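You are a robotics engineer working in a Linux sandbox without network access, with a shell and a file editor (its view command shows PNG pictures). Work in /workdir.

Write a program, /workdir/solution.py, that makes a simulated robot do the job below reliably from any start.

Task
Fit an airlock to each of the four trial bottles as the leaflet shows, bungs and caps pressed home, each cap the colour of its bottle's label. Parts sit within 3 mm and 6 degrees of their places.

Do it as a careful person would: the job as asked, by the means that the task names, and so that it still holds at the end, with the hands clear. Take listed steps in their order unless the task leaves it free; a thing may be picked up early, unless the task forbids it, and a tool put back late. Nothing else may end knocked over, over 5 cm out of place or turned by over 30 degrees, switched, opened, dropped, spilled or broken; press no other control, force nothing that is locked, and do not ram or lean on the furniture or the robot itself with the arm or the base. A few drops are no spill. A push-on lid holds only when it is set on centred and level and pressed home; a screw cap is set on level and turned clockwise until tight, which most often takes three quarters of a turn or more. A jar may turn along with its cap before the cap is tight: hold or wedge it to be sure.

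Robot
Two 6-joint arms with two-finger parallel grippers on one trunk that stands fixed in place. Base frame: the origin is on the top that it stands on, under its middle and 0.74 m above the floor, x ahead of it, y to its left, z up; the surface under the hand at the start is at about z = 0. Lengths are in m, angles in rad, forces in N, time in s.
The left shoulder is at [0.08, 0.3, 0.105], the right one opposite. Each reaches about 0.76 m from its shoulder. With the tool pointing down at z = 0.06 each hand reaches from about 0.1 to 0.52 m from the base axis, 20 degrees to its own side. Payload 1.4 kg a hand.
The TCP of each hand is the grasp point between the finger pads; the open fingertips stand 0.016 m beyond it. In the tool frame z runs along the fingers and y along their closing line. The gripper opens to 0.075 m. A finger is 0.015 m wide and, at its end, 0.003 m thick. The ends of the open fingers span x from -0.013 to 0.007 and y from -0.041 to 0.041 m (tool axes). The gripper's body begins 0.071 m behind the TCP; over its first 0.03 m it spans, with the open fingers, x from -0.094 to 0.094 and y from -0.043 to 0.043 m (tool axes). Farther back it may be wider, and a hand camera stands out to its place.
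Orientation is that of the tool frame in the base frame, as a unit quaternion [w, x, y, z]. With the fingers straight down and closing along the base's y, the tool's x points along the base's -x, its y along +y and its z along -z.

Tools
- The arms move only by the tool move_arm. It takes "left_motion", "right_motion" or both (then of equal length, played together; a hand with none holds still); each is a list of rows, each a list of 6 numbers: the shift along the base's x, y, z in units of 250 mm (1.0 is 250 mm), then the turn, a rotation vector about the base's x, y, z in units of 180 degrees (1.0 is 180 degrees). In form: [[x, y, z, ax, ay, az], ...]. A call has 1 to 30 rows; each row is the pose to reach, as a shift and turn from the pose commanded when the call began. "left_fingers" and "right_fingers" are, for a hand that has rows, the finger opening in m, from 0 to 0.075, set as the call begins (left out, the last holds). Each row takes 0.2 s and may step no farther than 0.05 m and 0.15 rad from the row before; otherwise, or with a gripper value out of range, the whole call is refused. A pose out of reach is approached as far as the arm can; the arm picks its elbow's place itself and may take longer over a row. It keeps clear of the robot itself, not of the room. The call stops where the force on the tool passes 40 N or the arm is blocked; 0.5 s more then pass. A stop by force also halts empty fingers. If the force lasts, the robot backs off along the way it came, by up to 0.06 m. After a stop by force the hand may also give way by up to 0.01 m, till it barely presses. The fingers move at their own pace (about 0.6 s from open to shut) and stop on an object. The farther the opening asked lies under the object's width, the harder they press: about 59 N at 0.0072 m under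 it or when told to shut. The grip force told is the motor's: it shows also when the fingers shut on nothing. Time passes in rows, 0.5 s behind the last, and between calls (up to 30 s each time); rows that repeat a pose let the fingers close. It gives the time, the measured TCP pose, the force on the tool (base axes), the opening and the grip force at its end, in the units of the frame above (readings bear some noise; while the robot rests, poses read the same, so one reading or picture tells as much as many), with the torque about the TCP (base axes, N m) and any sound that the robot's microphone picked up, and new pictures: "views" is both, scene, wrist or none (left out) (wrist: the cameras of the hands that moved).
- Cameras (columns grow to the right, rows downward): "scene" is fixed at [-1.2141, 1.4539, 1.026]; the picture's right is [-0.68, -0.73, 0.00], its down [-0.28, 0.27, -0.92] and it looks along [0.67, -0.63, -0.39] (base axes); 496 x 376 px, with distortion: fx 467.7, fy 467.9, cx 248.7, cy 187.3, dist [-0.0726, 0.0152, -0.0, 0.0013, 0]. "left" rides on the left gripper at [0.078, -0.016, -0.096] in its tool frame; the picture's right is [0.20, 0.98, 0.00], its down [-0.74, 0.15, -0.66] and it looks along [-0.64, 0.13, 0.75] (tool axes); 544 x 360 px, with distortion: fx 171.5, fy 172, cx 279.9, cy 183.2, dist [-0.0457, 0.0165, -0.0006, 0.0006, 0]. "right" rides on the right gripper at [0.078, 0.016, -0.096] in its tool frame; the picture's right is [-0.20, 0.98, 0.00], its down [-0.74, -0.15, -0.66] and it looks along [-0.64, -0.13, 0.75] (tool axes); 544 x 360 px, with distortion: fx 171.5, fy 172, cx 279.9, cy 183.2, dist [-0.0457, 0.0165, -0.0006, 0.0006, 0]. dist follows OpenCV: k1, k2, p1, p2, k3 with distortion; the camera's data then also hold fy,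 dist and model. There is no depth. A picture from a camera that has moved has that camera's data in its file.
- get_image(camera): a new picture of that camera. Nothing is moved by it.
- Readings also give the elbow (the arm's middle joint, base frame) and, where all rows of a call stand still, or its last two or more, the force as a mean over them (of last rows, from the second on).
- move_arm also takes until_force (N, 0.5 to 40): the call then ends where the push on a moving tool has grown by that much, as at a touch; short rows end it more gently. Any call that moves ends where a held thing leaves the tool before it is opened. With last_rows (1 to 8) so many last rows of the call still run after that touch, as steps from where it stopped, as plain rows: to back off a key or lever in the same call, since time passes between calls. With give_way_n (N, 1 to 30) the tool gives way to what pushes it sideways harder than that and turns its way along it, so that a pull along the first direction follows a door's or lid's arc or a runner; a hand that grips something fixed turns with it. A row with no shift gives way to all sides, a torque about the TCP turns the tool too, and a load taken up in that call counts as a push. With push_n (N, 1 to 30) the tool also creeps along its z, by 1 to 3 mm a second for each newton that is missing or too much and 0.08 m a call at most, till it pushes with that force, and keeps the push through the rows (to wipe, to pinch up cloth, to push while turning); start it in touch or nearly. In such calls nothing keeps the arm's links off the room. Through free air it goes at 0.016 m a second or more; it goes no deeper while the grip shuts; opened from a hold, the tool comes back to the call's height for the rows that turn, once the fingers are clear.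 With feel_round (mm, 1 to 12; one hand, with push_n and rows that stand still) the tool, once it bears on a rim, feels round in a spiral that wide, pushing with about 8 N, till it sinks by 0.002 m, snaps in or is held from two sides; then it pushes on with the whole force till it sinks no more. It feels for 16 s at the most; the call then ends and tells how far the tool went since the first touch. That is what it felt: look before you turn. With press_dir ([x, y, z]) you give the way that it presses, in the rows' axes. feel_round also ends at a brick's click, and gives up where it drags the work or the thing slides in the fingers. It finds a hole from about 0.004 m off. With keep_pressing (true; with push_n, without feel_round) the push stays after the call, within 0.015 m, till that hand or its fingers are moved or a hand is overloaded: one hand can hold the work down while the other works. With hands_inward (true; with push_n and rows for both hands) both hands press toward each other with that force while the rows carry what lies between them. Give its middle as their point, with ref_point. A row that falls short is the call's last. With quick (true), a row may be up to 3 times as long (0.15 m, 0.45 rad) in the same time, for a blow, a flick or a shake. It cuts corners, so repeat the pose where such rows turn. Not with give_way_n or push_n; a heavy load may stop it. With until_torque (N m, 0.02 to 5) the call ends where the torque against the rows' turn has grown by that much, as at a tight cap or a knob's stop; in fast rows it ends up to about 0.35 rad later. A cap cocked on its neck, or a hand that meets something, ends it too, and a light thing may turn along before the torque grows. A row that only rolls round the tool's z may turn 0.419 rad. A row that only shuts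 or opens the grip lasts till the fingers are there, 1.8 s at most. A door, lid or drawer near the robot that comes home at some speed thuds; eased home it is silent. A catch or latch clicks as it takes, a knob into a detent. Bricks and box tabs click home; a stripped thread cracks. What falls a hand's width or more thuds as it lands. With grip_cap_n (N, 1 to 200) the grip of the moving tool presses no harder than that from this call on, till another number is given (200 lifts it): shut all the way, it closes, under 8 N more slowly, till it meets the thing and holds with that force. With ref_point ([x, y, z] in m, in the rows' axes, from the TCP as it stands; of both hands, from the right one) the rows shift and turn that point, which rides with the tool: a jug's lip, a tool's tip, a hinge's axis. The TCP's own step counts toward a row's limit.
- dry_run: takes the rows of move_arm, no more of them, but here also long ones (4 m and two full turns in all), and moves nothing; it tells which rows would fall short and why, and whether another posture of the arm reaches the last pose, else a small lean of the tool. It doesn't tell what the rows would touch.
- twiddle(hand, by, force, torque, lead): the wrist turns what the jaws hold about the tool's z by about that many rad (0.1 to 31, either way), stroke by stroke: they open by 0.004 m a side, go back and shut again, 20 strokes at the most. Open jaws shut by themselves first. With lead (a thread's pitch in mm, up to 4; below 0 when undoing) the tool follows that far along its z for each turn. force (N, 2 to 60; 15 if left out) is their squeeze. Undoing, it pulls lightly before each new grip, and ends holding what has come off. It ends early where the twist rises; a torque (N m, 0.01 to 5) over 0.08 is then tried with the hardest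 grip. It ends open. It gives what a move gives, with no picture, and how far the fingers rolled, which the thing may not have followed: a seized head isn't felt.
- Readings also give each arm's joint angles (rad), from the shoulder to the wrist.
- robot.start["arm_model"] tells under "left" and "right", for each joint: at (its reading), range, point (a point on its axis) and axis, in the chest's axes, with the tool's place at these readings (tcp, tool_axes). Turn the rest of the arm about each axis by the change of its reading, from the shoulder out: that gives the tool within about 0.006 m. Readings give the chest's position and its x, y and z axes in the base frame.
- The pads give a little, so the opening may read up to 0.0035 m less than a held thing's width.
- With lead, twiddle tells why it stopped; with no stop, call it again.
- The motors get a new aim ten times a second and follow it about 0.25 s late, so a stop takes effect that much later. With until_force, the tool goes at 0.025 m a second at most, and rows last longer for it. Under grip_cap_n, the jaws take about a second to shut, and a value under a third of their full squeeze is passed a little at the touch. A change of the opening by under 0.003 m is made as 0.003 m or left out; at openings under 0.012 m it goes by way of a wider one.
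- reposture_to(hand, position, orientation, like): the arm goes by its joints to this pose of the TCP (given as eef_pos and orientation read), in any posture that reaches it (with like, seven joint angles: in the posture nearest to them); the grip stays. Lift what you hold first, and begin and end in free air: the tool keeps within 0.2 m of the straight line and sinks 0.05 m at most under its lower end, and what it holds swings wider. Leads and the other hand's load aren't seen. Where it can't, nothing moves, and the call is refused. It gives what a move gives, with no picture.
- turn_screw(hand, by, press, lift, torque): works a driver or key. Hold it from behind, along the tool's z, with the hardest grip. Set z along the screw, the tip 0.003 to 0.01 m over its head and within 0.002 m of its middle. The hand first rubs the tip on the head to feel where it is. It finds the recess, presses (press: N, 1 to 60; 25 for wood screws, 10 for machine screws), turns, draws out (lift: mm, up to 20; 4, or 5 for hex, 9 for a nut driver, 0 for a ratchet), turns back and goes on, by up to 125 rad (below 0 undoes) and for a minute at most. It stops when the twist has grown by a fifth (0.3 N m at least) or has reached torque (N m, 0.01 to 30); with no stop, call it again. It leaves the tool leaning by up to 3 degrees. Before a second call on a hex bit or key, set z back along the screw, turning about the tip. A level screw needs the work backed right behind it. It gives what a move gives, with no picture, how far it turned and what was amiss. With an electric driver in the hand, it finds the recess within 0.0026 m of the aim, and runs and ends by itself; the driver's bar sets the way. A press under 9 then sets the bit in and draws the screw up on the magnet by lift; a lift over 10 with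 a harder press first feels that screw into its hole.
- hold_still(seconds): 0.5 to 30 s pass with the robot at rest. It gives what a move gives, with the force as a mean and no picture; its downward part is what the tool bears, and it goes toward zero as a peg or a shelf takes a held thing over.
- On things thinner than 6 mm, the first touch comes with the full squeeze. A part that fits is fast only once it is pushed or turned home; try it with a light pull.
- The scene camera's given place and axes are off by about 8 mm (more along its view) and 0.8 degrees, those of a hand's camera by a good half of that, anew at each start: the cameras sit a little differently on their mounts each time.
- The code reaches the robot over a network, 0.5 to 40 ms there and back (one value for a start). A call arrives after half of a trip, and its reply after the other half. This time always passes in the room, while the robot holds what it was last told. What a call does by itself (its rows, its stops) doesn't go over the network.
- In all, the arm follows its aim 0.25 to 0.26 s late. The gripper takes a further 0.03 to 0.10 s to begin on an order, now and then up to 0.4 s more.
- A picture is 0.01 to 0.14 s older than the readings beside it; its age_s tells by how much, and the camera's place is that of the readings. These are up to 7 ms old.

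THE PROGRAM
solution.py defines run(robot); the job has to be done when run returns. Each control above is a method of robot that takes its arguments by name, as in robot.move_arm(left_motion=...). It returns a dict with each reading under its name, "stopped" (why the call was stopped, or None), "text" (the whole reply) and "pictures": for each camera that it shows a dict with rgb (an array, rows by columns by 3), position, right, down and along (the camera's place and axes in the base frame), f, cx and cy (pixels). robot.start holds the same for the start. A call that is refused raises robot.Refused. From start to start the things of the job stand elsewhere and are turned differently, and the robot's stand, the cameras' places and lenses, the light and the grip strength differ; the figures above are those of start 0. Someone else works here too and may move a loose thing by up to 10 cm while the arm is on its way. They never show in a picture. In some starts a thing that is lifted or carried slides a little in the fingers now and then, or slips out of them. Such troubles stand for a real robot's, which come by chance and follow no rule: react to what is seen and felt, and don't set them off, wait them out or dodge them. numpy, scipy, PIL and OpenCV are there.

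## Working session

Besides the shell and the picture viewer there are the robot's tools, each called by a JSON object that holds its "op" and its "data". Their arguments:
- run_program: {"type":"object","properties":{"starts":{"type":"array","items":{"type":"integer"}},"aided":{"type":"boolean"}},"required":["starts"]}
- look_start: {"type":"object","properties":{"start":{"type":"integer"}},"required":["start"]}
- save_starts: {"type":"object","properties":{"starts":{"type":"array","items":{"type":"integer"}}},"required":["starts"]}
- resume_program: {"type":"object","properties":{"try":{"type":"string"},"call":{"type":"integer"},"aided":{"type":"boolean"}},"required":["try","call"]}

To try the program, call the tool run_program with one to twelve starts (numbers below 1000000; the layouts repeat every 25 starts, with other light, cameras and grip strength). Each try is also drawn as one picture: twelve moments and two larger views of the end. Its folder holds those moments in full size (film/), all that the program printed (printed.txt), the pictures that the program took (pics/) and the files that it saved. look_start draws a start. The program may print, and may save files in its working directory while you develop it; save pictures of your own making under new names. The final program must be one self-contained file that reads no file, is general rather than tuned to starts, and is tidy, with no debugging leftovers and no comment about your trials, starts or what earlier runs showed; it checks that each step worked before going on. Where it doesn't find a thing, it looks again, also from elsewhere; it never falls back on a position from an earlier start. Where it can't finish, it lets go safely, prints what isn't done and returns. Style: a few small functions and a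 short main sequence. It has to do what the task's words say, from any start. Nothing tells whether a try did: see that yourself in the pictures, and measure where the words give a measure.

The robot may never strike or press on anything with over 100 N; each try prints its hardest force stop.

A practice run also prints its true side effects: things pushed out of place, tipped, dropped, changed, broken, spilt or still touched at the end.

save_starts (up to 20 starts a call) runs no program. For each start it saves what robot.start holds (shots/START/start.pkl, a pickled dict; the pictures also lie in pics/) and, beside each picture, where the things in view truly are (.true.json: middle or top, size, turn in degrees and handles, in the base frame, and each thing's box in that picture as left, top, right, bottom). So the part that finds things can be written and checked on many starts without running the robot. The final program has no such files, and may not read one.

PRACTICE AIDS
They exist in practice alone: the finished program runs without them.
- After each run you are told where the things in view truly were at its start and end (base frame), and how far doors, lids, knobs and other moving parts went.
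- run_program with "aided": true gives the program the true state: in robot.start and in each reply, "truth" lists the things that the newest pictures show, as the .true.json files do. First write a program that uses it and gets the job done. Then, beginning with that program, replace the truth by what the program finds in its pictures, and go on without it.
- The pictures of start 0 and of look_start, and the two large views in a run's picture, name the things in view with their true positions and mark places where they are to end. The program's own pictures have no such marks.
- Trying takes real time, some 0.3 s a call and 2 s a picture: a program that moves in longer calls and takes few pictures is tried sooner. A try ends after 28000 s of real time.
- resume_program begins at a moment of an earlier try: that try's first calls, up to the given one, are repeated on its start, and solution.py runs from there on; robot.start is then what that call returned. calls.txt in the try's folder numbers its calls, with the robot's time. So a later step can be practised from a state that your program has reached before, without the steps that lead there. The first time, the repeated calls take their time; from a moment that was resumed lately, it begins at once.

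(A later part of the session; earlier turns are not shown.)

```bash
cd /workdir && cat src/j_skills.py src/k_main.py
```

```text
# ---------------------------------------------------------------------------- taking and putting down

SLIDE = np.array([0.004, 0.0012, 0.004, 0.07, 0.025, 0.07])     # how a part may lie off in the fingers
SWIVEL = SLIDE * [1, 1, 1, 1, 6, 1]                             # and how, once it has swivelled
FLEX = 0.0003                                                   # how far the links give, in m per N
BODY_RIM = NECKS[0, 2] + BODY.seat + BODY.half_length
STRAY = np.repeat([0.003, 0.012], 3)                            # how a hand may be off in an odd posture
HOPS = np.vstack([np.zeros(3), 0.003 * turn(np.radians([0, 180, 60, 240, 120, 300])[:, None] * UP)[:, 0]])
JIGGLE = np.array([[0.005 * np.cos(0.8 * i) * (i < 10), 0.005 * np.sin(0.8 * i) * (i < 10), -0.002 * min(i, 4)]
                   for i in range(12)])


def without_spin(old, new):
    """The new pose of a round part, turned about its axis to lie nearest to the old one."""
    angle = np.arccos(np.clip(old[:3, 2] @ new[:3, 2], -1, 1))
    return nudged(old, np.r_[new[:3, 3] - old[:3, 3], angle * unit(np.cross(old[:3, 2], new[:3, 2]))])


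def look_closely(bench, part, view):
    """Measure a loose part anew. Returns whether it lies just where it was thought to."""
    old, others = part.pose, bench.things(part)
    slides = RANDOM.normal(0, 1, (16, 49, 6)) * [[[0.005, 0.005, 0, tilt, tilt, 0.15]] for tilt in [0, 0.2] * 8]
    if refine(part, nudged(old, slides), [view], Scene(others), tether=10) > 0.4:
        snap_to_edges(part, view, others)
    else:
        part.pose, part.sure = old, part.kind is not CUP
        views = [view] + bench.look_at(part.place, UP, 0.16, part)
        poses = np.concatenate([nudged(old, slides), rough_poses(part.kind, part.place)])
        if refine(part, poses, views, Scene(others), tether=5) < 0.27 * bench.strictness:
            bench.loose.remove(part)
            bench.not_there.append(Thing(part.shape, old))
            raise Trouble(f"the {part.kind.name} is not where it was seen", old[:3, 3])
    part.pose = without_spin(old, part.pose)
    return length(part.place - old[:3, 3]) < 0.006 and part.axis @ old[:3, 2] > 0.985


def find_closed_end(bench, cup):
    views = []
    for _ in range(3):
        for view in bench.look_at(cup.place, cup.axis, 0.15, cup):
            look_closely(bench, cup, view)
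            views.append(view)
        if turn_closed_end_up(cup, views, Scene(bench.things(cup))) > 0.6:
            break
    cup.sure = True


def take(bench, move):
    """Pick the part up. Returns False, with nothing touched, if a close look calls for a new plan."""
    arm, part = move.arm, move.part
    if not part.sure:
        return find_closed_end(bench, part)
    above = arm.model.joints(shifted(part.pose @ move.grasp, LIFT * UP))
    arm.set_fingers(2 * (move.radius + ROOM))
    bench.go(arm, above)
    if not look_closely(bench, part, bench.look(arm)):
        return False
    tool = part.pose @ move.grasp
    if length(arm.joints - above) > 0.15:
        bench.go(arm, above)
    arm.glide(shifted(tool, 0.004 * UP))
    if arm.tool[2, 3] > tool[2, 3] + 0.012:
        bench.loose.remove(part)
        raise arm.held_up(arm.joints, "the fingers came down on something")
    arm.settle(tool, tolerance=0.001)
    bench.loose.remove(part)
    arm.grab(part, move.radius)
    if not arm.holds():
        raise Trouble(f"the fingers did not get the {part.kind.name}")
    arm.glide(shifted(arm.tool, LIFT * UP))
    return True


def easiest(bench, arm, goals, force=0, rises=(0,)):
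    """Of these goals for the held part, turned any way about its axis and raised if need be, the easiest to reach."""
    goals = (goals[..., None, :, :] @ frame(np.zeros(3), turn(YAWS[:, None] * UP))).reshape(-1, 4, 4)
    for raised in (shifted(goals, rise * UP) for rise in rises):
        ease = comfort(arm, raised @ inverse(arm.grip), arm.radius, Scene(bench.things()), force)
        if ease.any():
            return raised[ease.argmax()]
    raise Trouble(f"the {arm.load.kind.name} lies badly in the fingers")


def let_go(bench, arm, pose, parts):
    arm.set_fingers(2 * (arm.radius + ROOM))
    arm.load.pose = pose
    parts.append(arm.load)
    arm.load = None
    arm.glide(shifted(arm.tool, 0.015 * UP))
    bench.back_off(arm)


def set_down(bench, arm, goals):
    goal = easiest(bench, arm, goals, rises=(0, 0.004, 0.01, 0.025))
    bench.go(arm, arm.tool_joints(shifted(goal, LIFT * UP)))
    arm.glide(goal @ inverse(arm.grip), pace=0.008)
    let_go(bench, arm, goal, bench.loose)


# ---------------------------------------------------------------------------- fitting


def rough_grip(arm, views, slide):
    """The grip that fits the views best, should the part have slid or swivelled between the fingers."""
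    slides = np.mgrid[-2:2.1:0.33, 0:1, -2:2.1:0.33, 0:1, -3:3.1:0.3, 0:1].reshape(6, -1).T
    grips = nudged(arm.grip, slides * slide)
    scores = edge_match(arm.load, arm.tool @ grips, views)
    return grips[np.argmax(scores - 0.025 * length(slides))]


def fit_grip(bench, arm, views, slide):
    """Fit the grip to the views, together with how far each camera strays from where it is thought to be.

    Returns how well it fits, the grip, and the motion from where the hand is thought to be to where it is.
    """
    part, axes, pick = arm.load, np.kron(np.eye(2), arm.tool[:3, :3]), np.eye(len(views) + 1)
    part.pose, views = arm.tool @ rough_grip(arm, views, slide), [copy(view) for view in views]
    poses, pivot, state = np.array([each.pose for each in [part] + views]), frame(part.place), np.zeros((len(pick), 6))
    trust = block_diag(axes @ np.diag(slide ** -2) @ axes.T, *[np.diag(STRAY ** -2)] * len(views))
    for reach in (6, 4, 3, 2, 2):
        scene, weight, pull = Scene(bench.things() + [part]), trust, -trust @ state.ravel()
        for view, own in zip(views, pick[1:]):
            for things, mix in ((bench.landmarks(), -own), ([part], pick[0] + pick[1] - own)):
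                more = softened(*edge_evidence(view, things, scene, reach, pivot[:3, 3]), PLAY / 2)
                weight, pull = weight + np.kron(np.outer(mix, mix), more[0]), pull + np.kron(mix, more[1])
        state += np.linalg.solve(weight, pull).reshape(-1, 6)
        slid, *strays = nudged(pivot, state) @ inverse(pivot)
        for each, pose in zip([part] + views, ([strays[0] @ slid] + strays) @ poses):
            each.pose = pose
    grip = without_spin(arm.grip, inverse(arm.tool) @ slid @ poses[0])
    return sum(share_on_edges(view, part, scene) for view in views), grip, strays[0]


def find_in_hand(bench, arm, views):
    """Measure the grip in the holding hand's view and others. A swivel is believed only where they show it clearly.

    Returns how the hand strays.
    """
    views[0].pose = arm.tool @ arm.model.mount
    for view in views[1:]:
        arm.blank_out(view)
    plain, swivelled = (fit_grip(bench, arm, views, slide) for slide in (SLIDE, SWIVEL))
    _, arm.grip, stray = swivelled if swivelled[0] > plain[0] + 0.15 else plain
    return stray


def over_rim(arm, goal):
    """The goal; for a cup, which falls the last of its way, at the height where the fingertips just clear the body."""
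    tips = carry(goal @ inverse(arm.grip), FINGERTIP)[:, 2].min()
    return shifted(goal, (BODY_RIM + 0.002 - tips) * UP) if arm.load.kind is CUP else goal


def line_up(bench, arm, goal):
    """Hold the part over the goal and look at it with both hands. Returns the goal as this arm has to aim for it."""
    kind = arm.load.kind
    for _ in range(4):
        goal, tip, axis = easiest(bench, arm, over_rim(arm, goal), kind.push), arm.tip(), arm.grip[:3, 2]
        bench.go(arm, arm.tool_joints(shifted(goal, (kind.entry + 0.018) * UP)))
        from_aside = bench.look_at(carry(arm.tool, tip[None])[0], arm.tool[:3, 1], 0.15)
        stray = find_in_hand(bench, arm, [bench.look(arm)] + from_aside)
        if length(arm.tip() - tip) < 0.006 and arm.grip[:3, 2] @ axis > 0.995:
            return inverse(stray) @ over_rim(arm, goal)
    raise Trouble(f"the {kind.name} does not lie still in the fingers")


def slide_in(arm, goal):
    """Lower the part to the goal, jiggling it where it sticks. If it stands on a rim, lift it and return False."""
    kind, tool = arm.load.kind, goal @ inverse(arm.grip)
    arm.settle(shifted(tool, (kind.entry + 0.004) * UP), arm.tip())
    first = shifted(arm.tool, (tool[2, 3] + max(kind.entry - 0.014, 0.001) - arm.tool[2, 3]) * UP)
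    for aim, allowed in ((first, kind.entry - 0.006), (shifted(tool, 0.001 * UP), 0.007 if kind.push else 0.004)):
        arm.glide(aim, pace=0.006)
        if arm.held()[0].place[2] > goal[2, 3] + allowed:
            arm.move(shifted(arm.aim, JIGGLE))
        if arm.held()[0].place[2] > goal[2, 3] + allowed:
            arm.glide(shifted(tool, (kind.entry + 0.012) * UP))
            return False
    return True


def press_home(arm):
    """Press ever harder until a push fit snaps, then ease off as far as the arm has bent. Returns whether it is home."""
    start, height, point = arm.aim, arm.tool[2, 3], arm.held()[0].place
    for force in np.arange(10, 1.4 * arm.load.kind.push, 5):
        if "snap" in arm.heard or not arm.press(joints_for(start), point, force):
            break
    sunk = height - arm.tool[2, 3] - FLEX * force
    arm.press(joints_for(shifted(start, -max(sunk, 0) * UP)), point, 0)
    return "snap" in arm.heard or arm.load.kind is BODY


def grip_anew(arm, goal):
    """Take a fresh hold of a part that stands in its seat, with the fingertips well above the seat's rim."""
    part, arm.load = arm.load, None
    arm.set_fingers(2 * arm.radius + ROOM)
    part.pose = goal
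    rise = goal[2, 3] + part.kind.grips[0, 0] + 0.001 - carry(arm.tool, FINGERTIP)[:, 2].min()
    arm.settle(shifted(arm.tool, rise * UP), tolerance=0.001)
    arm.grab(part, arm.radius)


def drop_in(arm, goal):
    """Centre a cup and let it fall. Returns whether it has gone down, so that the fingers now close on nothing."""
    arm.settle(goal @ inverse(arm.grip), arm.tip(), tolerance=0.0004)
    cup, arm.load = arm.held()[0], None
    arm.set_fingers(2 * (arm.radius + ROOM))
    arm.grab(cup, arm.radius)
    return not arm.holds()


def bring_home(arm, goal):
    """Drop a cup in; press the other parts, with a fresh hold if need be. Returns whether it worked."""
    if arm.load.kind is CUP:
        return drop_in(arm, goal)
    if press_home(arm):
        return True
    grip_anew(arm, goal)
    return press_home(arm)


def insert(bench, arm, goal):
    """Fit the held part. A cup that does not go down, or a cap that does not even go in, must be upside down."""
    kind, went_in = arm.load.kind, False
    for hops in (HOPS[:1], HOPS, 1.5 * HOPS):
        aim, arm.heard = line_up(bench, arm, goal), ""
        if any(slide_in(arm, shifted(aim, hop)) for hop in hops):
            if bring_home(arm, aim):
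                return let_go(bench, arm, goal, bench.fitted)
            bench.back_off(arm)
            went_in = True
    if kind is CUP or kind is CAP and not went_in:
        arm.grip = arm.grip @ frame(np.zeros(3), turn([np.pi, 0, 0]))
    raise Trouble(f"the {kind.name} does not go home")


def empty_hands(bench):
    """Get both hands clear and empty. Returns where a part has slipped out, if one has."""
    lost = None
    for arm in bench.arms:
        if arm.load and not arm.holds():
            lost = arm.held()[0].place * [1, 1, 0] + 0.045 * UP
            arm.set_fingers(2 * (arm.radius + ROOM))
            arm.load = None
        bench.back_off(arm)
    for arm in bench.arms:
        if arm.load:
            bench.park(arm.other)
            set_down(bench, arm, spare_poses(bench, arm.held()[0]))
    return lost


def fit(bench, kind, colour, neck):
    """Fit one part at a neck, trying again after any trouble. Returns whether it is done."""
    goal, near = frame(neck + kind.seat * UP), None
    for arm in bench.arms:
        arm.shunned.clear()
    for _ in range(16):
        try:
            if near is not None:
                lost = empty_hands(bench)
                bench.search(near if lost is None else lost)
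            parts, near = [part for part in bench.loose if part.colour == colour], None
            if not parts:
                raise Trouble(f"no {kind.name} is in sight")
            move = plan(bench, parts, goal)
            if take(bench, move):
                if move.goal is goal:
                    insert(bench, move.arm, goal)
                    return True
                set_down(bench, move.arm, move.goal)
        except Trouble as trouble:
            print(trouble)
            near = trouble.place
    return False
# ---------------------------------------------------------------------------- the job


def clear_off(bench):
    """Put down whatever is still held and take both hands away."""
    for arm in bench.arms * 3:
        with suppress(Trouble):
            empty_hands(bench)
            bench.park(arm)


def run(robot):
    bench = Bench(robot)
    labels, undone = bench.survey(), {}
    bench.search(BLOCK.place + 0.05 * UP)
    for kind in (BUNG, BODY, CUP, CAP):
        for neck, label in reversed(list(zip(NECKS, labels))):
            if label not in undone and not fit(bench, kind, label if kind is CAP else kind.name, neck):
                undone[label] = kind.name
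    clear_off(bench)
    for label, name in undone.items():
        print(f"Not done: the {label} bottle's airlock, from its {name} on.")
```

```bash
cd /workdir && cat src/e_arms.py src/i_bench.py
```

```text
# ---------------------------------------------------------------------------- the arms

WIDE_OPEN = 0.075
FINGER = np.array([[7, 0, 11], [-6, 0, 11], [7, 3, 11], [-6, 3, 11], [7, 0, -80], [7, 28, -62], [7, 28, -82],
                   [-58, 0, -40], [-90, 0, -60], [-90, 28, -80]]) / 1000
PALM = np.array([[x, y, z] for x in (-94, 7) for y in (-46, 46) for z in (-66, -140)]) / 1000

# Balls (x, y, z, radius) that cover a finger, the rest of the hand, and the upper arm, forearm and wrist.
FINGER_BALLS = np.array([[4, 1, 11, 3], [-4, 1, 11, 3], [2, 3, 2, 5], [-9, 3, 1, 5], [0, 6, -11, 7], [-17, 6, -12, 7],
                         [-3, 9, -26, 11], [-28, 8, -27, 11], [-8, 14, -48, 17], [-44, 14, -52, 18],
                         [-76, 14, -69, 20], [-8, 14, -72, 18]]) / 1000
HAND_BALLS = np.array([[-18, 24, -82, 27], [-18, -24, -82, 27], [-68, 24, -82, 29], [-68, -24, -82, 29],
                       [-44, 0, -120, 37], [-44, 0, -166, 38], [5, 0, -124, 11], [30, 0, -121, 12],
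                       [55, 0, -118, 17]]) / 1000
LINK_BALLS = {1: np.array([[0, 0, 190, 45], [0, 0, 264, 58]]) / 1000,
              2: np.array([[-50, 0, 50, 50], [-60, 0, 100, 40], [-60, 0, 150, 40], [-60, 0, 200, 40]]) / 1000,
              3: np.array([[0, 0, 0, 47], [-66, 0, 74, 44], [-40, 0, 30, 38]]) / 1000}
CAMERA_BALL = np.array([0, 0, -0.018, 0.021])
STIFFNESS = np.array([70, 70, 70, 9, 9, 9])     # of the joints, in N m per rad
FOOT = Scene([Thing(cone(0, 0.118, 0.056) + box(0.038, 0.101, 0, 0.06), np.eye(4))])
UPPER_ARM = Scene([Thing(cone(0, 0.264, 0.033), np.eye(4))])


class Trouble(Exception):
    """A step did not go as planned, near this place."""

    def __init__(self, what, place=BLOCK.place):
        super().__init__(what)
        self.place = place * [1, 1, 0] + 0.045 * UP


def eased(count):
    share = np.arange(1, count + 1) / count
    return share * share * (3 - 2 * share)


class Arm:
    """One arm: its readings, what it holds, and its moves, all in true poses in the board's frame."""

    def __init__(self, robot, side):
        self.robot, self.side, self.other, self.table_colour = robot, side, None, None
        self.shunned = []       # joint angles that the arm has lately failed to get to
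        self.load, self.grip, self.radius, self.heard = None, None, 0, ""
        self.foot = np.array([*robot.start["arm_model"][side]["point"][0][:2], 0])
        self.take(robot.start)
        self.aim = self.reading
        picture = robot.start["pictures"][side]
        axes = Rotation.from_matrix(np.transpose([picture[k] for k in ("right", "down", "along")])).as_matrix()
        self.model = Calibration(frame(self.foot), inverse(self.reading) @ frame(picture["position"] - self.foot, axes))

    def take(self, reply):
        rotation = Rotation.from_quat(np.roll(reply[self.side + "_orientation"], -1)).as_matrix()
        self.reading = frame(np.array(reply[self.side + "_eef_pos"]) - self.foot, rotation)
        self.joints, self.opening = joints_for(self.reading), reply[self.side + "_gripper_width"]

    @property
    def tool(self):
        return self.model.tool(self.joints)

    def send(self, aims, fingers=None, **options):
        """Play aims, given as the arm would read them. Returns why it stopped, if it did."""
        if fingers is not None:
            options[self.side + "_fingers"] = float(np.clip(fingers, 0, WIDE_OPEN))
        for first in range(0, len(aims), 30):
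            rows = step_between(self.aim, np.array(aims[first:first + 30])) / np.repeat([0.25, np.pi], 3)
            try:
                reply = self.robot.move_arm(**{self.side + "_motion": rows.tolist()}, **options)
            except self.robot.Refused as refusal:
                return str(refusal)
            self.take(reply)
            self.other.take(reply)
            self.aim, self.heard = aims[first:first + 30][-1], self.heard + str(reply.get("heard", ""))
            stopped = reply["stopped"] or next((reply[key] for key in reply if "out of reach" in key), None)
            if stopped:
                self.aim = self.reading
                return stopped
            if self.load and fingers is None and not self.holds():
                return f"the {self.load.kind.name} has slipped"

    def swing(self, joints, **options):
        """Go straight in joint space."""
        start = joints_for(self.aim)
        samples = tool_at(start + np.linspace(0, 1, 21)[:, None] * (joints - start))
        steps = step_between(samples[:-1], samples[1:])
        count = int(30 * max(length(steps[:, :3]).max() / 0.04, length(steps[:, 3:]).max() / 0.13)) + 1
        aims = tool_at(start + np.append(eased(count), 1)[:, None] * (joints - start))
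        stopped = self.send(aims, **options)
        miss = step_between(self.aim, self.reading)
        self.aim = nudged(self.aim, 0.5 * miss)
        if stopped or length(miss[:3]) > 0.02 or length(miss[3:]) > 0.1:
            self.aim = self.reading
            raise self.held_up(joints, stopped or "it fell short")

    def move(self, aims):
        stopped = self.send(aims)
        if stopped:
            raise self.held_up(self.joints, stopped)

    def held_up(self, joints, why):
        """The trouble to report. The posture is shunned from now on, unless it is only that the load slipped."""
        if not self.load or self.holds():
            self.shunned.append(joints)
        return Trouble(f"the {self.side} arm was held up: {why}", self.tool[:3, 3])

    def step_to(self, tool):
        step = step_between(self.reading, tool_at(np.nan_to_num(self.model.joints(tool), nan=0)))
        if joint_slack(self.model.joints(tool)) < -0.03:
            raise Trouble(f"the {self.side} arm cannot reach that far")
        return step

    def glide(self, tool, pace=0.012):
        """Go straight to a pose nearby, making up for what the arm misses its aim by at present."""
        step = self.step_to(tool)
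        count = int(1.5 * max(length(step[:3]) / pace, length(step[3:]) / 0.1)) + 1
        self.move(nudged(self.aim, np.append(eased(count), 1)[:, None] * step))

    def settle(self, tool, point=np.zeros(3), tolerance=0.0005):
        """Bring a point of the hand right over its place. Friction repeats itself if the hand comes from above."""
        for attempt in range(5):
            miss = carry(tool, point[None])[0] - carry(self.tool, point[None])[0]
            if attempt and length(miss[:2]) < tolerance and abs(miss[2]) < 0.0015:
                return
            aim = nudged(self.aim, self.step_to(tool) * (0.8 if attempt else 1))
            self.move(shifted(aim, np.array([[0.005], [0.005], [0.0025], [0], [0]]) * UP))

    def bent(self, joints, point, force):
        """The aim that makes the soft joints, at these angles, press the point straight down."""
        links = self.model.links(joints)[..., :6, :, :]
        axes = (links[..., :3, :3] @ AXES[..., None])[..., 0]
        return joints - force * np.cross(axes, point[..., None, :] - links[..., :3, 3])[..., 2] / STIFFNESS

    def press(self, joints, point, force):
        """Returns whether the arm could build up the force."""
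        start, end = joints_for(self.aim), self.bent(joints, point, force)
        count = int(np.abs(end - start).max() / 0.03) + 2
        return not self.send(tool_at(start + np.append(eased(count), 1)[:, None] * (end - start)))

    def set_fingers(self, opening, **options):
        self.send([self.aim] * 2, opening, **options)

    def grab(self, part, radius):
        """Close the fingers on a part where it has this radius."""
        self.send([self.aim] * 7, fingers=0, grip_cap_n=part.kind.squeeze)
        self.load, self.grip, self.radius = part, inverse(self.tool) @ part.pose, radius
        self.grip[1, 3] = 0

    def holds(self):
        return -0.009 < self.opening - 2 * self.radius < 0.004 and self.opening > 0.003

    def tip(self):
        """The held part's lower end, in the tool's frame."""
        return self.grip[:3, 3] - self.load.kind.half_length * self.grip[:3, 2]

    def tool_joints(self, pose):
        """The joint angles that bring the held part to a pose."""
        return self.model.joints(pose @ inverse(self.grip))

    def look(self):
        picture = self.robot.get_image(camera=self.side)["pictures"][self.side]
        view = View(picture, self.joints, self.model.camera(self.joints), self.table_colour)
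        self.blank_out(view)
        return view

    def blank_out(self, view):
        """Mark what this hand covers in a view."""
        for corners in (PALM, *((FINGER + [0, self.opening / 2, 0]) * [1, side, 1] for side in (1, -1))):
            hull = cv2.convexHull(view.project(carry(self.tool, corners)).round().astype(np.int32))
            cv2.fillConvexPoly(view.free, hull, 0)
            cv2.polylines(view.free, [hull], True, 0, 4)

    def held(self):
        """The part in the fingers, if any, at its present pose."""
        if self.load:
            self.load.pose = self.tool @ self.grip
        return [self.load] if self.load else []

    def balls(self, links, opening):
        """Centres and radii of balls that cover the arm, given the frames of its links."""
        finger = FINGER_BALLS + [0, opening / 2, 0, 0]
        camera = np.append(carry(self.model.mount, CAMERA_BALL[None, :3]), CAMERA_BALL[3])
        hand = np.vstack([finger, finger * [1, -1, 1, 1], HAND_BALLS, camera])
        groups = {**LINK_BALLS, 6: hand}
        centres = np.concatenate([carry(links[..., i, :, :], group[:, :3]) for i, group in groups.items()], -2)
        return centres, np.concatenate([group[:, 3] for group in groups.values()])

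    def readiness(self, joints):
        """From 0 to 1: how far joint angles are from the arm's limits and from those that it failed to get to."""
        apart = length(np.nan_to_num(joints)[..., None, :] - np.reshape(self.shunned, (-1, 6))).min(-1, initial=1)
        return ramp(joint_slack(joints), 0.03, 0.2) * ramp(apart, 0.1, 0.5)

    def own_room(self, joints, opening):
        """How far the wrist and the hand keep from this arm's foot and upper arm, as the robot reckons it."""
        links, first = link_frames(joints), len(LINK_BALLS[1]) + len(LINK_BALLS[2])
        centres, radii = self.balls(links, opening)
        centres, radii = centres[..., first:, :], radii[first:]
        beside_arm = carry(inverse(links[..., 1, :, :]), centres)
        return np.minimum(FOOT.gaps(centres, radii), UPPER_ARM.gaps(beside_arm, radii)).min(-1)

    def clearance(self, joints, scene):
        """The least distance of the arm and its load from the scene and from the arm itself."""
        gaps = scene.gaps(*self.balls(self.model.links(joints), self.opening)).min(-1)
        gaps = np.minimum(gaps, self.own_room(joints, self.opening) + 0.008)
        if self.load:
            balls, poses = self.load.kind.balls, self.model.tool(joints) @ self.grip
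            gaps = np.minimum(gaps, scene.gaps(carry(poses, balls[:, :3]), balls[:, 3]).min(-1))
        return gaps

    def as_thing(self):
        centres, radii = self.balls(self.model.links(self.joints), self.opening)
        return Thing(Shape(np.c_[centres, np.outer(radii, [1, 1, 0.85]), np.ones(len(radii))], []), np.eye(4))
# ---------------------------------------------------------------------------- the bench

SEARCH_PLACES = [np.array([x, y, 0.02]) for x in (-0.19, 0.08) for y in (-0.42, -0.26, -0.09, 0.09, 0.26, 0.42)]
ROUND_ABOUT = 0.012 * np.vstack([np.zeros(3), np.eye(3), -np.eye(3)])


class Bench:
    """What is known of the arms, the furniture and the parts."""

    def __init__(self, robot):
        self.arms = left, right = Arm(robot, "left"), Arm(robot, "right")
        left.other, right.other = right, left
        self.fixtures, self.loose, self.fitted, self.not_there = list(FURNITURE), [], [], []
        self.backdrops = [WALLS]    # what pale parts are hard to make out against
        self.strictness = 1.0       # lowered whenever a whole search fails

    def survey(self):
        """Calibrate both arms and find the parts. Returns the colours of the labels."""
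        views = [view for arm in self.arms for view in self.take_bearings(arm)]
        self.backdrops.append(find_leaflet(views, Scene(FURNITURE)))
        self.fixtures.append(self.backdrops[-1])
        for _ in range(2):
            self.find_missing(views)
        return read_labels(views, Scene(FURNITURE))[0]

    def take_bearings(self, arm):
        views, scene = look_round(arm), Scene(FURNITURE)
        arm.model.find_board(views)
        arm.model.fit(views, [MAT, RACK, BLOCK], scene, [28, 22, 16, 12], keep=False)
        arm.model.fit(views, LANDMARKS, scene, [9, 6, 4, 3, 2, 2])
        arm.table_colour = table_colour(views, scene)
        for view in views:
            view.table_colour = arm.table_colour
        foot = arm.model.foot[:3, 3] * [1, 1, 0]
        self.fixtures.append(Thing(cone(0, 0.15, 0.055) + box(0.045, 0.105, 0, 0.025), frame(foot)))
        self.fixtures.append(Thing(cone(0, 0.9, 0.04), frame(foot - arm.foot)))
        return views

    def things(self, *but):
        """All that stands on the table."""
        return self.fixtures + [part for part in self.loose + self.fitted if part not in but]

    def around(self, arm, *but):
        """All that an arm has to keep clear of."""
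        return self.things(*but) + [arm.other.as_thing()]

    def landmarks(self):
        return LANDMARKS + [part for part in self.fitted if part.kind in (BUNG, BODY)]

    def missing(self):
        wanted = list(ALL_PARTS)
        for part in self.loose + self.fitted + [arm.load for arm in self.arms if arm.load]:
            wanted.remove((part.kind, part.colour))
        return wanted

    def find_missing(self, views):
        found = find_parts(self.missing(), views, self.things() + self.not_there, 0.33 * self.strictness)
        for part in found:
            if part.kind is CUP:
                part.sure = turn_closed_end_up(part, views, Scene(self.things())) > 1 and part.axis[2] > 0.9
        self.loose += found

    def search(self, near):
        """Look over the table, from a place outward, until no part is missing."""
        views = []
        for place in [near] + sorted(SEARCH_PLACES, key=lambda place: length(place - near)):
            if not self.missing():
                return
            views += self.look_at(place, UP, 0.22)
            if len(views) > 1:
                self.find_missing(views)
        self.not_there, self.strictness = [], 0.85 * self.strictness

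    def go(self, arm, joints):
        """Bring the arm to these joint angles, after the other arm has made way if it must."""
        line = np.linspace(arm.joints, joints, 12)[1:]
        crowded = arm.clearance(line, Scene([arm.other.as_thing()])).min() < 0.015
        stops = [] if crowded else route(arm, joints, Scene(self.around(arm)))
        if not stops:
            self.park(arm.other)
            stops = route(arm, joints, Scene(self.around(arm)))
        if not stops:
            raise arm.held_up(joints, "there is no free way")
        follow(arm, stops)

    def park(self, arm):
        follow(arm, route(arm, posture(arm, REST), Scene(self.around(arm))))

    def back_off(self, arm):
        """Draw the hand out straight: upward with a load, else on the line that gets it clear soonest."""
        tool, share = arm.tool, np.linspace(0, 1, 5)[:, None]
        ways = np.vstack([UP] if arm.load else [share * UP - (1 - share) * tool[:3, 2], tool[:3, 0], tool[:3, 0] + UP])
        lines = shifted(tool, unit(ways)[:, None] * np.arange(0, 0.08, 0.005)[:, None])
        joints = arm.model.joints(lines)
        room = arm.clearance(np.nan_to_num(joints), Scene(self.around(arm)))
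        room = np.where(joint_slack(joints) > 0, room.clip(None, 0.014), -0.02)
        best = np.argmax(room.sum(1) + 10 * room[:, 1:9].min(1))
        if room[best].argmax():
            arm.glide(lines[best, room[best].argmax()])

    def look(self, arm):
        view = arm.look()
        held = [part for each in self.arms for part in each.held()]
        arm.model.fit([view], self.landmarks(), Scene(self.around(arm) + held), [4, 3, 2, 2])
        return view

    def viewpoint(self, arm, place, axis, distance, subject):
        """A merit and joint angles for a clear view of a place, slanting down and about along the axis."""
        ways, rolls = unit(RANDOM.normal(0, 1, (8000, 3)) + UP), RANDOM.uniform(-np.pi, np.pi, (8000, 1))
        cameras = frame_along(place + ways * distance * RANDOM.uniform(0.9, 1.7, (8000, 1)), -ways)
        cameras[:, :3, :3] @= turn(rolls * UP) @ turn([-0.45, 0, 0])
        joints = np.vstack([arm.joints, arm.model.joints(cameras @ inverse(arm.model.mount))])
        joints = joints[arm.readiness(joints) > 0.5]
        cameras = arm.model.camera(joints)
        sight, travel = cameras[:, :3, 3] - place, length(joints - arm.joints)
        aside = unit(carry(inverse(cameras), place[None])[:, 0]) - [0, -0.435, 0.9]
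        merit = (ramp(length(aside * [0.5, 1, 1]), 0.22, 0.12)
                 * ramp(np.abs(unit(sight) @ axis), 0.1, 0.75) * ramp(np.abs(unit(sight)[:, 2] - 0.6), 0.6, 0.15)
                 * ramp(np.abs(length(sight) - distance), 0.35, 0.02) * ramp(travel, 12, 0))
        best, screens = np.argsort(-merit)[:600], Scene(self.around(arm, subject))
        scene = Scene(self.around(arm) + [Thing(arm.other.as_thing().shape, frame(-LIFT * UP))])
        merit = merit[best] * ramp(arm.clearance(joints[best], scene), 0.02, 0.03)
        merit *= np.mean([~screens.hides(point, cameras[best, :3, 3]) for point in place + ROUND_ABOUT], 0) ** 2
        merit *= 1 - 0.6 * Scene(self.backdrops).hides(place, place - sight[best] * place[2] / sight[best, 2:])
        return merit.max(), joints[best[merit.argmax()]]

    def look_at(self, place, axis, distance, subject=None):
        """A picture of a place by the nearer empty hand that can get a good one, if any can."""
        for arm in sorted(self.arms * 2, key=lambda arm: length(arm.model.foot[:3, 3] - place)):
            merit, joints = (0, None) if arm.load else self.viewpoint(arm, place, axis, distance, subject)
            if merit > 0.04:
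                with suppress(Trouble):
                    follow(arm, route(arm, joints, Scene(self.around(arm))))
                    return [self.look(arm)]
        return []
```

```bash
cd /workdir && cat tmp/cv.py | head -40; python3 tmp/cv.py 029_107/332 && ls -la tmp/m.png
```

```text
import sys; sys.path.insert(0,'tmp')
from cupih import *
ims=[];lab=[]
for a in sys.argv[1].split(','):
    run,n=a.split('/'); h=[h for h in load(run.replace('_','_start')) if h['n']==int(n)][0]
    b,arm,V=setup(h); find_in_hand(b,arm,V); e,tl=err(h,arm.load)
    for v in V:
        ims.append(crop_at(v,[arm.load]+b.fitted,arm.load.place-.01*UP,45,4,raw=len(sys.argv)>2)); lab.append(f"{run} {e.round(1)} {tl:.0f}/{h['true']['tilt']}")
montage(ims,4,'tmp/m.png',lab,1)
-rw-r--r-- 1 agent agent 259544 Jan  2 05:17 tmp/m.png
```

```bash
cd /workdir && cat src/c_vision.py
```

```text
# ---------------------------------------------------------------------------- pictures


def ramp(value, low, high):
    return np.clip((value - low) / (high - low), 0, 1)


def pick_pixels(image, pixels):
    pixels = pixels.astype(np.float32).reshape(-1, pixels.shape[-2], 2)
    return cv2.remap(image, pixels, None, cv2.INTER_LINEAR, borderMode=cv2.BORDER_REPLICATE)


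class View:
    """A hand camera's picture, with the camera's true pose as far as it is known."""

    def __init__(self, picture, joints, pose, table=None):
        self.image = cv2.GaussianBlur(picture["rgb"].astype(np.float32), (0, 0), 0.7)
        self.focus, self.centre = np.array([picture["f"], picture["fy"]]), np.array([picture["cx"], picture["cy"]])
        self.distortion, self.joints, self.pose = picture["dist"], joints, pose
        self.free = np.ones(self.image.shape[:2], np.uint8)
        self.maps, self.table_colour = {}, table

    @property
    def eye(self):
        return self.pose[:3, 3]

    def project(self, points):
        local = (points - self.eye) @ self.pose[:3, :3]
        flat = local[..., :2] / np.maximum(local[..., 2:], 1e-3)
        k1, k2, p1, p2, _ = self.distortion
        square = np.minimum(dot(flat, flat), 6)[..., None]
        scale = 1 + k1 * square + k2 * square ** 2 + 2 * (flat @ [p2, p1])[..., None]
        return self.focus * (flat * scale + square * [p2, p1]) + self.centre

    def shows(self, pixels):
        """Which pixels lie in the picture and clear of the camera's own hand."""
        corner = np.array(self.free.shape[::-1]) - 3
        column, row = np.moveaxis(np.clip(pixels, 0, corner).astype(int), -1, 0)
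        return ((pixels > 2) & (pixels < corner)).all(-1) & (self.free[row, column] > 0)

    def sees(self, points, scene):
        seen = self.shows(self.project(points))
        seen[seen] = ~scene.hides(self.eye, points[seen])
        return seen

    def likeness(self, colour):
        if colour not in self.maps:
            self.maps[colour] = colour_map(self, colour).astype(np.float32)
        return self.maps[colour]


def colour_map(view, colour):
    """How much each pixel looks like a material, judged against the colour of the table."""
    if colour in ("wood", "not wood"):
        wood = ramp(view.image[..., 0] - 0.8 * view.image[..., 2], 10, 80)
        return wood if colour == "wood" else 1 - wood
    relative = (view.image + 8) / (view.table_colour + 8)
    red, light, blue = np.moveaxis(np.log(relative), -1, 0)
    red, blue = red - light, blue - light
    crimson = ramp(blue + 0.3 * red, 0.15, 0.27)
    pale = ramp(relative @ [-0.69, 0, 1], 0.33, 0.62) * ramp(blue - red, 0.75, 0.6)
    return {"bung": lambda: ramp(red + blue, 0.17, 0.35) * ramp(red, 0.1, 0.3) * (1 - crimson),
            "body": lambda: ramp(red, -0.42, -0.32) * (ramp(relative @ [-3.15, 2.63, 1.11], 0, 1.2)
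                                                       + 0.3 * pale * ramp(red, -0.05, -0.22)),
            "cup": lambda: ramp(red, -0.3, -0.16) * ramp(red, 0.2, 0) * (0.8 * pale * ramp(blue - red, 0.05, 0.2)
                                                                         + 0.2 * ramp(light, -0.6, -0.2)),
            "red": lambda: ramp(red + blue, 0.35, 0.55) * crimson,
            "yellow": lambda: ramp(blue, -0.25, -0.5) * ramp(red, 0.3, 0.15) * ramp(red, -0.4, -0.2),
            "green": lambda: ramp(red, -0.28, -0.45) * ramp(blue, 0.15, 0),
            "blue": lambda: ramp(blue, 0.33, 0.48) * ramp(red, -0.15, -0.3)}[colour]()


def table_colour(views, scene):
    spots = np.mgrid[-0.25:0.3:0.02, -0.56:0.52:0.02, 0:1].reshape(3, -1).T + 0.002 * UP
    spots = spots[(np.abs(spots[:, :2]) > MAT_HALF + 0.02).any(1)]
    return np.median(np.vstack([pick_pixels(view.image, view.project(spots))[0, view.sees(spots, scene)]
                                for view in views]), 0)


def find_leaflet(views, scene):
    """Slide the leaflet along the mat, in steps of 1 mm, to where the pictures show its two sides."""
    across, width = np.arange(-0.4, 0.4, 0.001), round(2000 * LEAFLET_HALF)
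    points = carry(LEAFLET.pose, np.array([[[0.002, y, z] for z in np.arange(0.01, 0.2, 0.01)] for y in across]))
    edges, seen = 0, 0.5
    for view in views:
        weight = view.sees(points, scene) * ramp(length(points - view.eye), 0.5, 0.15)
        contrast = length(np.gradient(pick_pixels(view.image, view.project(points)), axis=0))
        edges, seen = edges + (weight * np.tanh(contrast / 8)).sum(1), seen + weight.sum(1)
    middle = across[np.argmax((edges / seen)[:-width] + (edges / seen)[width:]) + width // 2]
    return Thing(LEAFLET.shape, shifted(LEAFLET.pose, [0, middle, 0]))


def outline(view, thing, scene):
    """The visible points of a thing's outline, their pixels, outward normals and pixel gradients."""
    points, along, outward = thing.contour(view.eye)
    seen = view.sees(points, scene)
    points, along, outward = points[seen], along[seen], outward[seen]
    pixels = view.project(points)
    normals = unit(view.project(points + 1e-4 * along) - pixels) @ [[0, 1], [-1, 0]]
    rate = dot(view.project(points + 1e-4 * outward) - pixels, normals)[:, None] / 1e-4
    return points, pixels, normals * np.sign(rate), outward * np.abs(rate)


def edge_offsets(view, colour, pixels, normals, reach):
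    """How far along each normal the colour ends, in pixels, and how clearly. Pale parts may show any edge."""
    steps, pale = np.arange(-reach - 2, reach + 2.1, 0.5), colour in ("body", "cup")
    lines = pixels[:, None] + steps[:, None] * normals[:, None]
    colours = sum(pick_pixels(view.image, lines + normals[:, None] @ [[0, by], [-by, 0]]) for by in (-1.2, 0, 1.2)) / 3
    like = pick_pixels(view.likeness(colour), lines)
    contrast = length(colours[:, 5:-3] - colours[:, 3:-5]) * view.shows(lines[:, 4:-4])
    fall = like[:, :-8] - like[:, 8:]
    contrast *= 2.5 * ramp(fall, -0.2, 0.1) if pale else ramp(fall, 0, 0.3)
    steps, each = steps[4:-4], np.arange(len(pixels))
    best = np.argmax(np.sqrt(contrast) * np.exp(-0.5 * (steps / reach) ** 2), 1).clip(1, len(steps) - 2)
    best = (best + np.argmax([contrast[each, best + i] for i in (-1, 0, 1)], 0) - 1).clip(1, len(steps) - 2)
    before, peak, after = (contrast[each, best + i] for i in (-1, 0, 1))
    fine = np.clip(0.5 * (before - after) / np.minimum(before - 2 * peak + after, -1e-6), -0.5, 0.5)
    return steps[best] + 0.5 * fine, ramp(peak, 4, 20) * (peak >= np.maximum(before, after))


def edge_evidence(view, things, scene, reach, pivot):
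    """Normal equations for the nudge about the pivot that brings the things onto their edges."""
    weight, pull = np.zeros((6, 6)), np.zeros(6)
    for thing in things:
        points, pixels, normals, gradients = outline(view, thing, scene)
        if len(points):
            near = max(1, 0.15 / length(points - view.eye).mean())
            offsets, clarity = edge_offsets(view, thing.colour, pixels, normals, near * reach)
            spread = near * max(0.5, reach / 3)
            slopes = np.c_[gradients, np.cross(points - pivot, gradients)]
            trust = clarity / (1 + (offsets / spread) ** 2) ** 2 / (3 * (spread / near) ** 2)
            weight, pull = weight + (slopes.T * trust) @ slopes, pull + slopes.T @ (trust * offsets)
    return weight, pull


def share_on_edges(view, thing, scene):
    _, pixels, normals, _ = outline(view, thing, scene)
    if not len(pixels):
        return 0
    offsets, clarity = edge_offsets(view, thing.colour, pixels, normals, 2)
    return np.mean(clarity * np.exp(-2 * offsets ** 2))


def softened(weight, pull, spread):
    """The evidence that is left once an independent error of this spread is allowed for."""
    soft = np.linalg.inv(np.eye(6) + weight * spread ** 2)
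    return soft @ weight, soft @ pull


# ---------------------------------------------------------------------------- calibration

ERROR_SPREAD = np.repeat([0.02, 0.02, 0.05, 0.05, 0.006, 0.006], 3)     # foot, joint zeros, camera mount
PLAY = np.repeat([0.0005, 0.0015], 3)                                   # what no such error explains


class Calibration:
    """An arm's true foot, joint zeros and camera mount, found from the board's edges in its pictures."""

    def __init__(self, foot, mount):
        self.rough_foot, self.rough_mount = foot, mount
        self.errors, self.records = np.zeros(18), []

    @property
    def foot(self):
        return nudged(self.rough_foot, self.errors[:6])

    @property
    def mount(self):
        return nudged(self.rough_mount, self.errors[12:])

    def links(self, joints):
        return self.foot @ link_frames(joints + self.errors[6:12])

    def tool(self, joints):
        return self.links(joints)[..., 6, :, :]

    def joints(self, tool):
        return joints_for(inverse(self.foot) @ tool) - self.errors[6:12]

    def camera(self, joints):
        return self.tool(joints) @ self.mount

    def find_board(self, views):
        """Move the origin to where the pictures best show the dark mat on the wooden table."""
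        share = np.linspace(-1, 1, 15)
        rim = np.array([[t, side] for t in share for side in (-1, 1)] + [[side, t] for t in share for side in (-1, 1)])
        band = np.pad(np.vstack([rim * (MAT_HALF + 0.025), rim * (MAT_HALF - 0.025)]), [(0, 0), (0, 1)])
        middles = np.mgrid[0.22:0.45:0.01, -0.16:0.165:0.01, 0:1].reshape(3, -1).T
        wood, seen = 0, 0
        for view in views:
            pixels = view.project(middles[:, None] + band)
            shown = view.shows(pixels)
            wood, seen = wood + shown * pick_pixels(view.likeness("wood"), pixels), seen + shown
        outside, inside = np.split((wood - seen * np.sum(wood) / np.sum(seen)) / (seen + 1), 2, axis=1)
        self.rough_foot = shifted(self.rough_foot, -middles[np.argmax((outside - inside).sum(1))])
        for view in views:
            view.pose = self.camera(view.joints)

    def fit(self, views, marks, scene, reaches, keep=True):
        """Take in the views, narrowing the search for edges step by step, and correct their poses."""
        for reach in reaches:
            evidence = [edge_evidence(view, marks, scene, reach, view.eye) for view in views]
            fresh = [(view.joints, view.pose, *softened(weight, -pull, PLAY))
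                     for view, (weight, pull) in zip(views, evidence)]
            self.solve(self.records + fresh)
            for view, (joints, pose, weight, pull) in zip(views, fresh):
                step = step_between(pose, self.camera(joints))
                view.pose = nudged(pose, step + PLAY ** 2 * (pull - weight @ step))
        self.records += fresh * keep

    def solve(self, records):
        joints, poses, weights, pulls = map(np.array, zip(*records))
        errors, steps = self.errors, []
        for change in np.vstack([np.zeros(18), 1e-5 * np.eye(18)]):
            self.errors = errors + change
            steps.append(step_between(poses, self.camera(joints)))
        slopes = np.moveaxis((np.array(steps[1:]) - steps[0]) / 1e-5, 0, 1)
        weight = (slopes @ weights @ slopes.swapaxes(1, 2)).sum(0) + np.diag(ERROR_SPREAD ** -2)
        pull = (slopes @ (pulls[..., None] - weights @ steps[0][..., None])).sum(0)[:, 0]
        self.errors = errors + np.linalg.solve(weight, pull - errors / ERROR_SPREAD ** 2)
```

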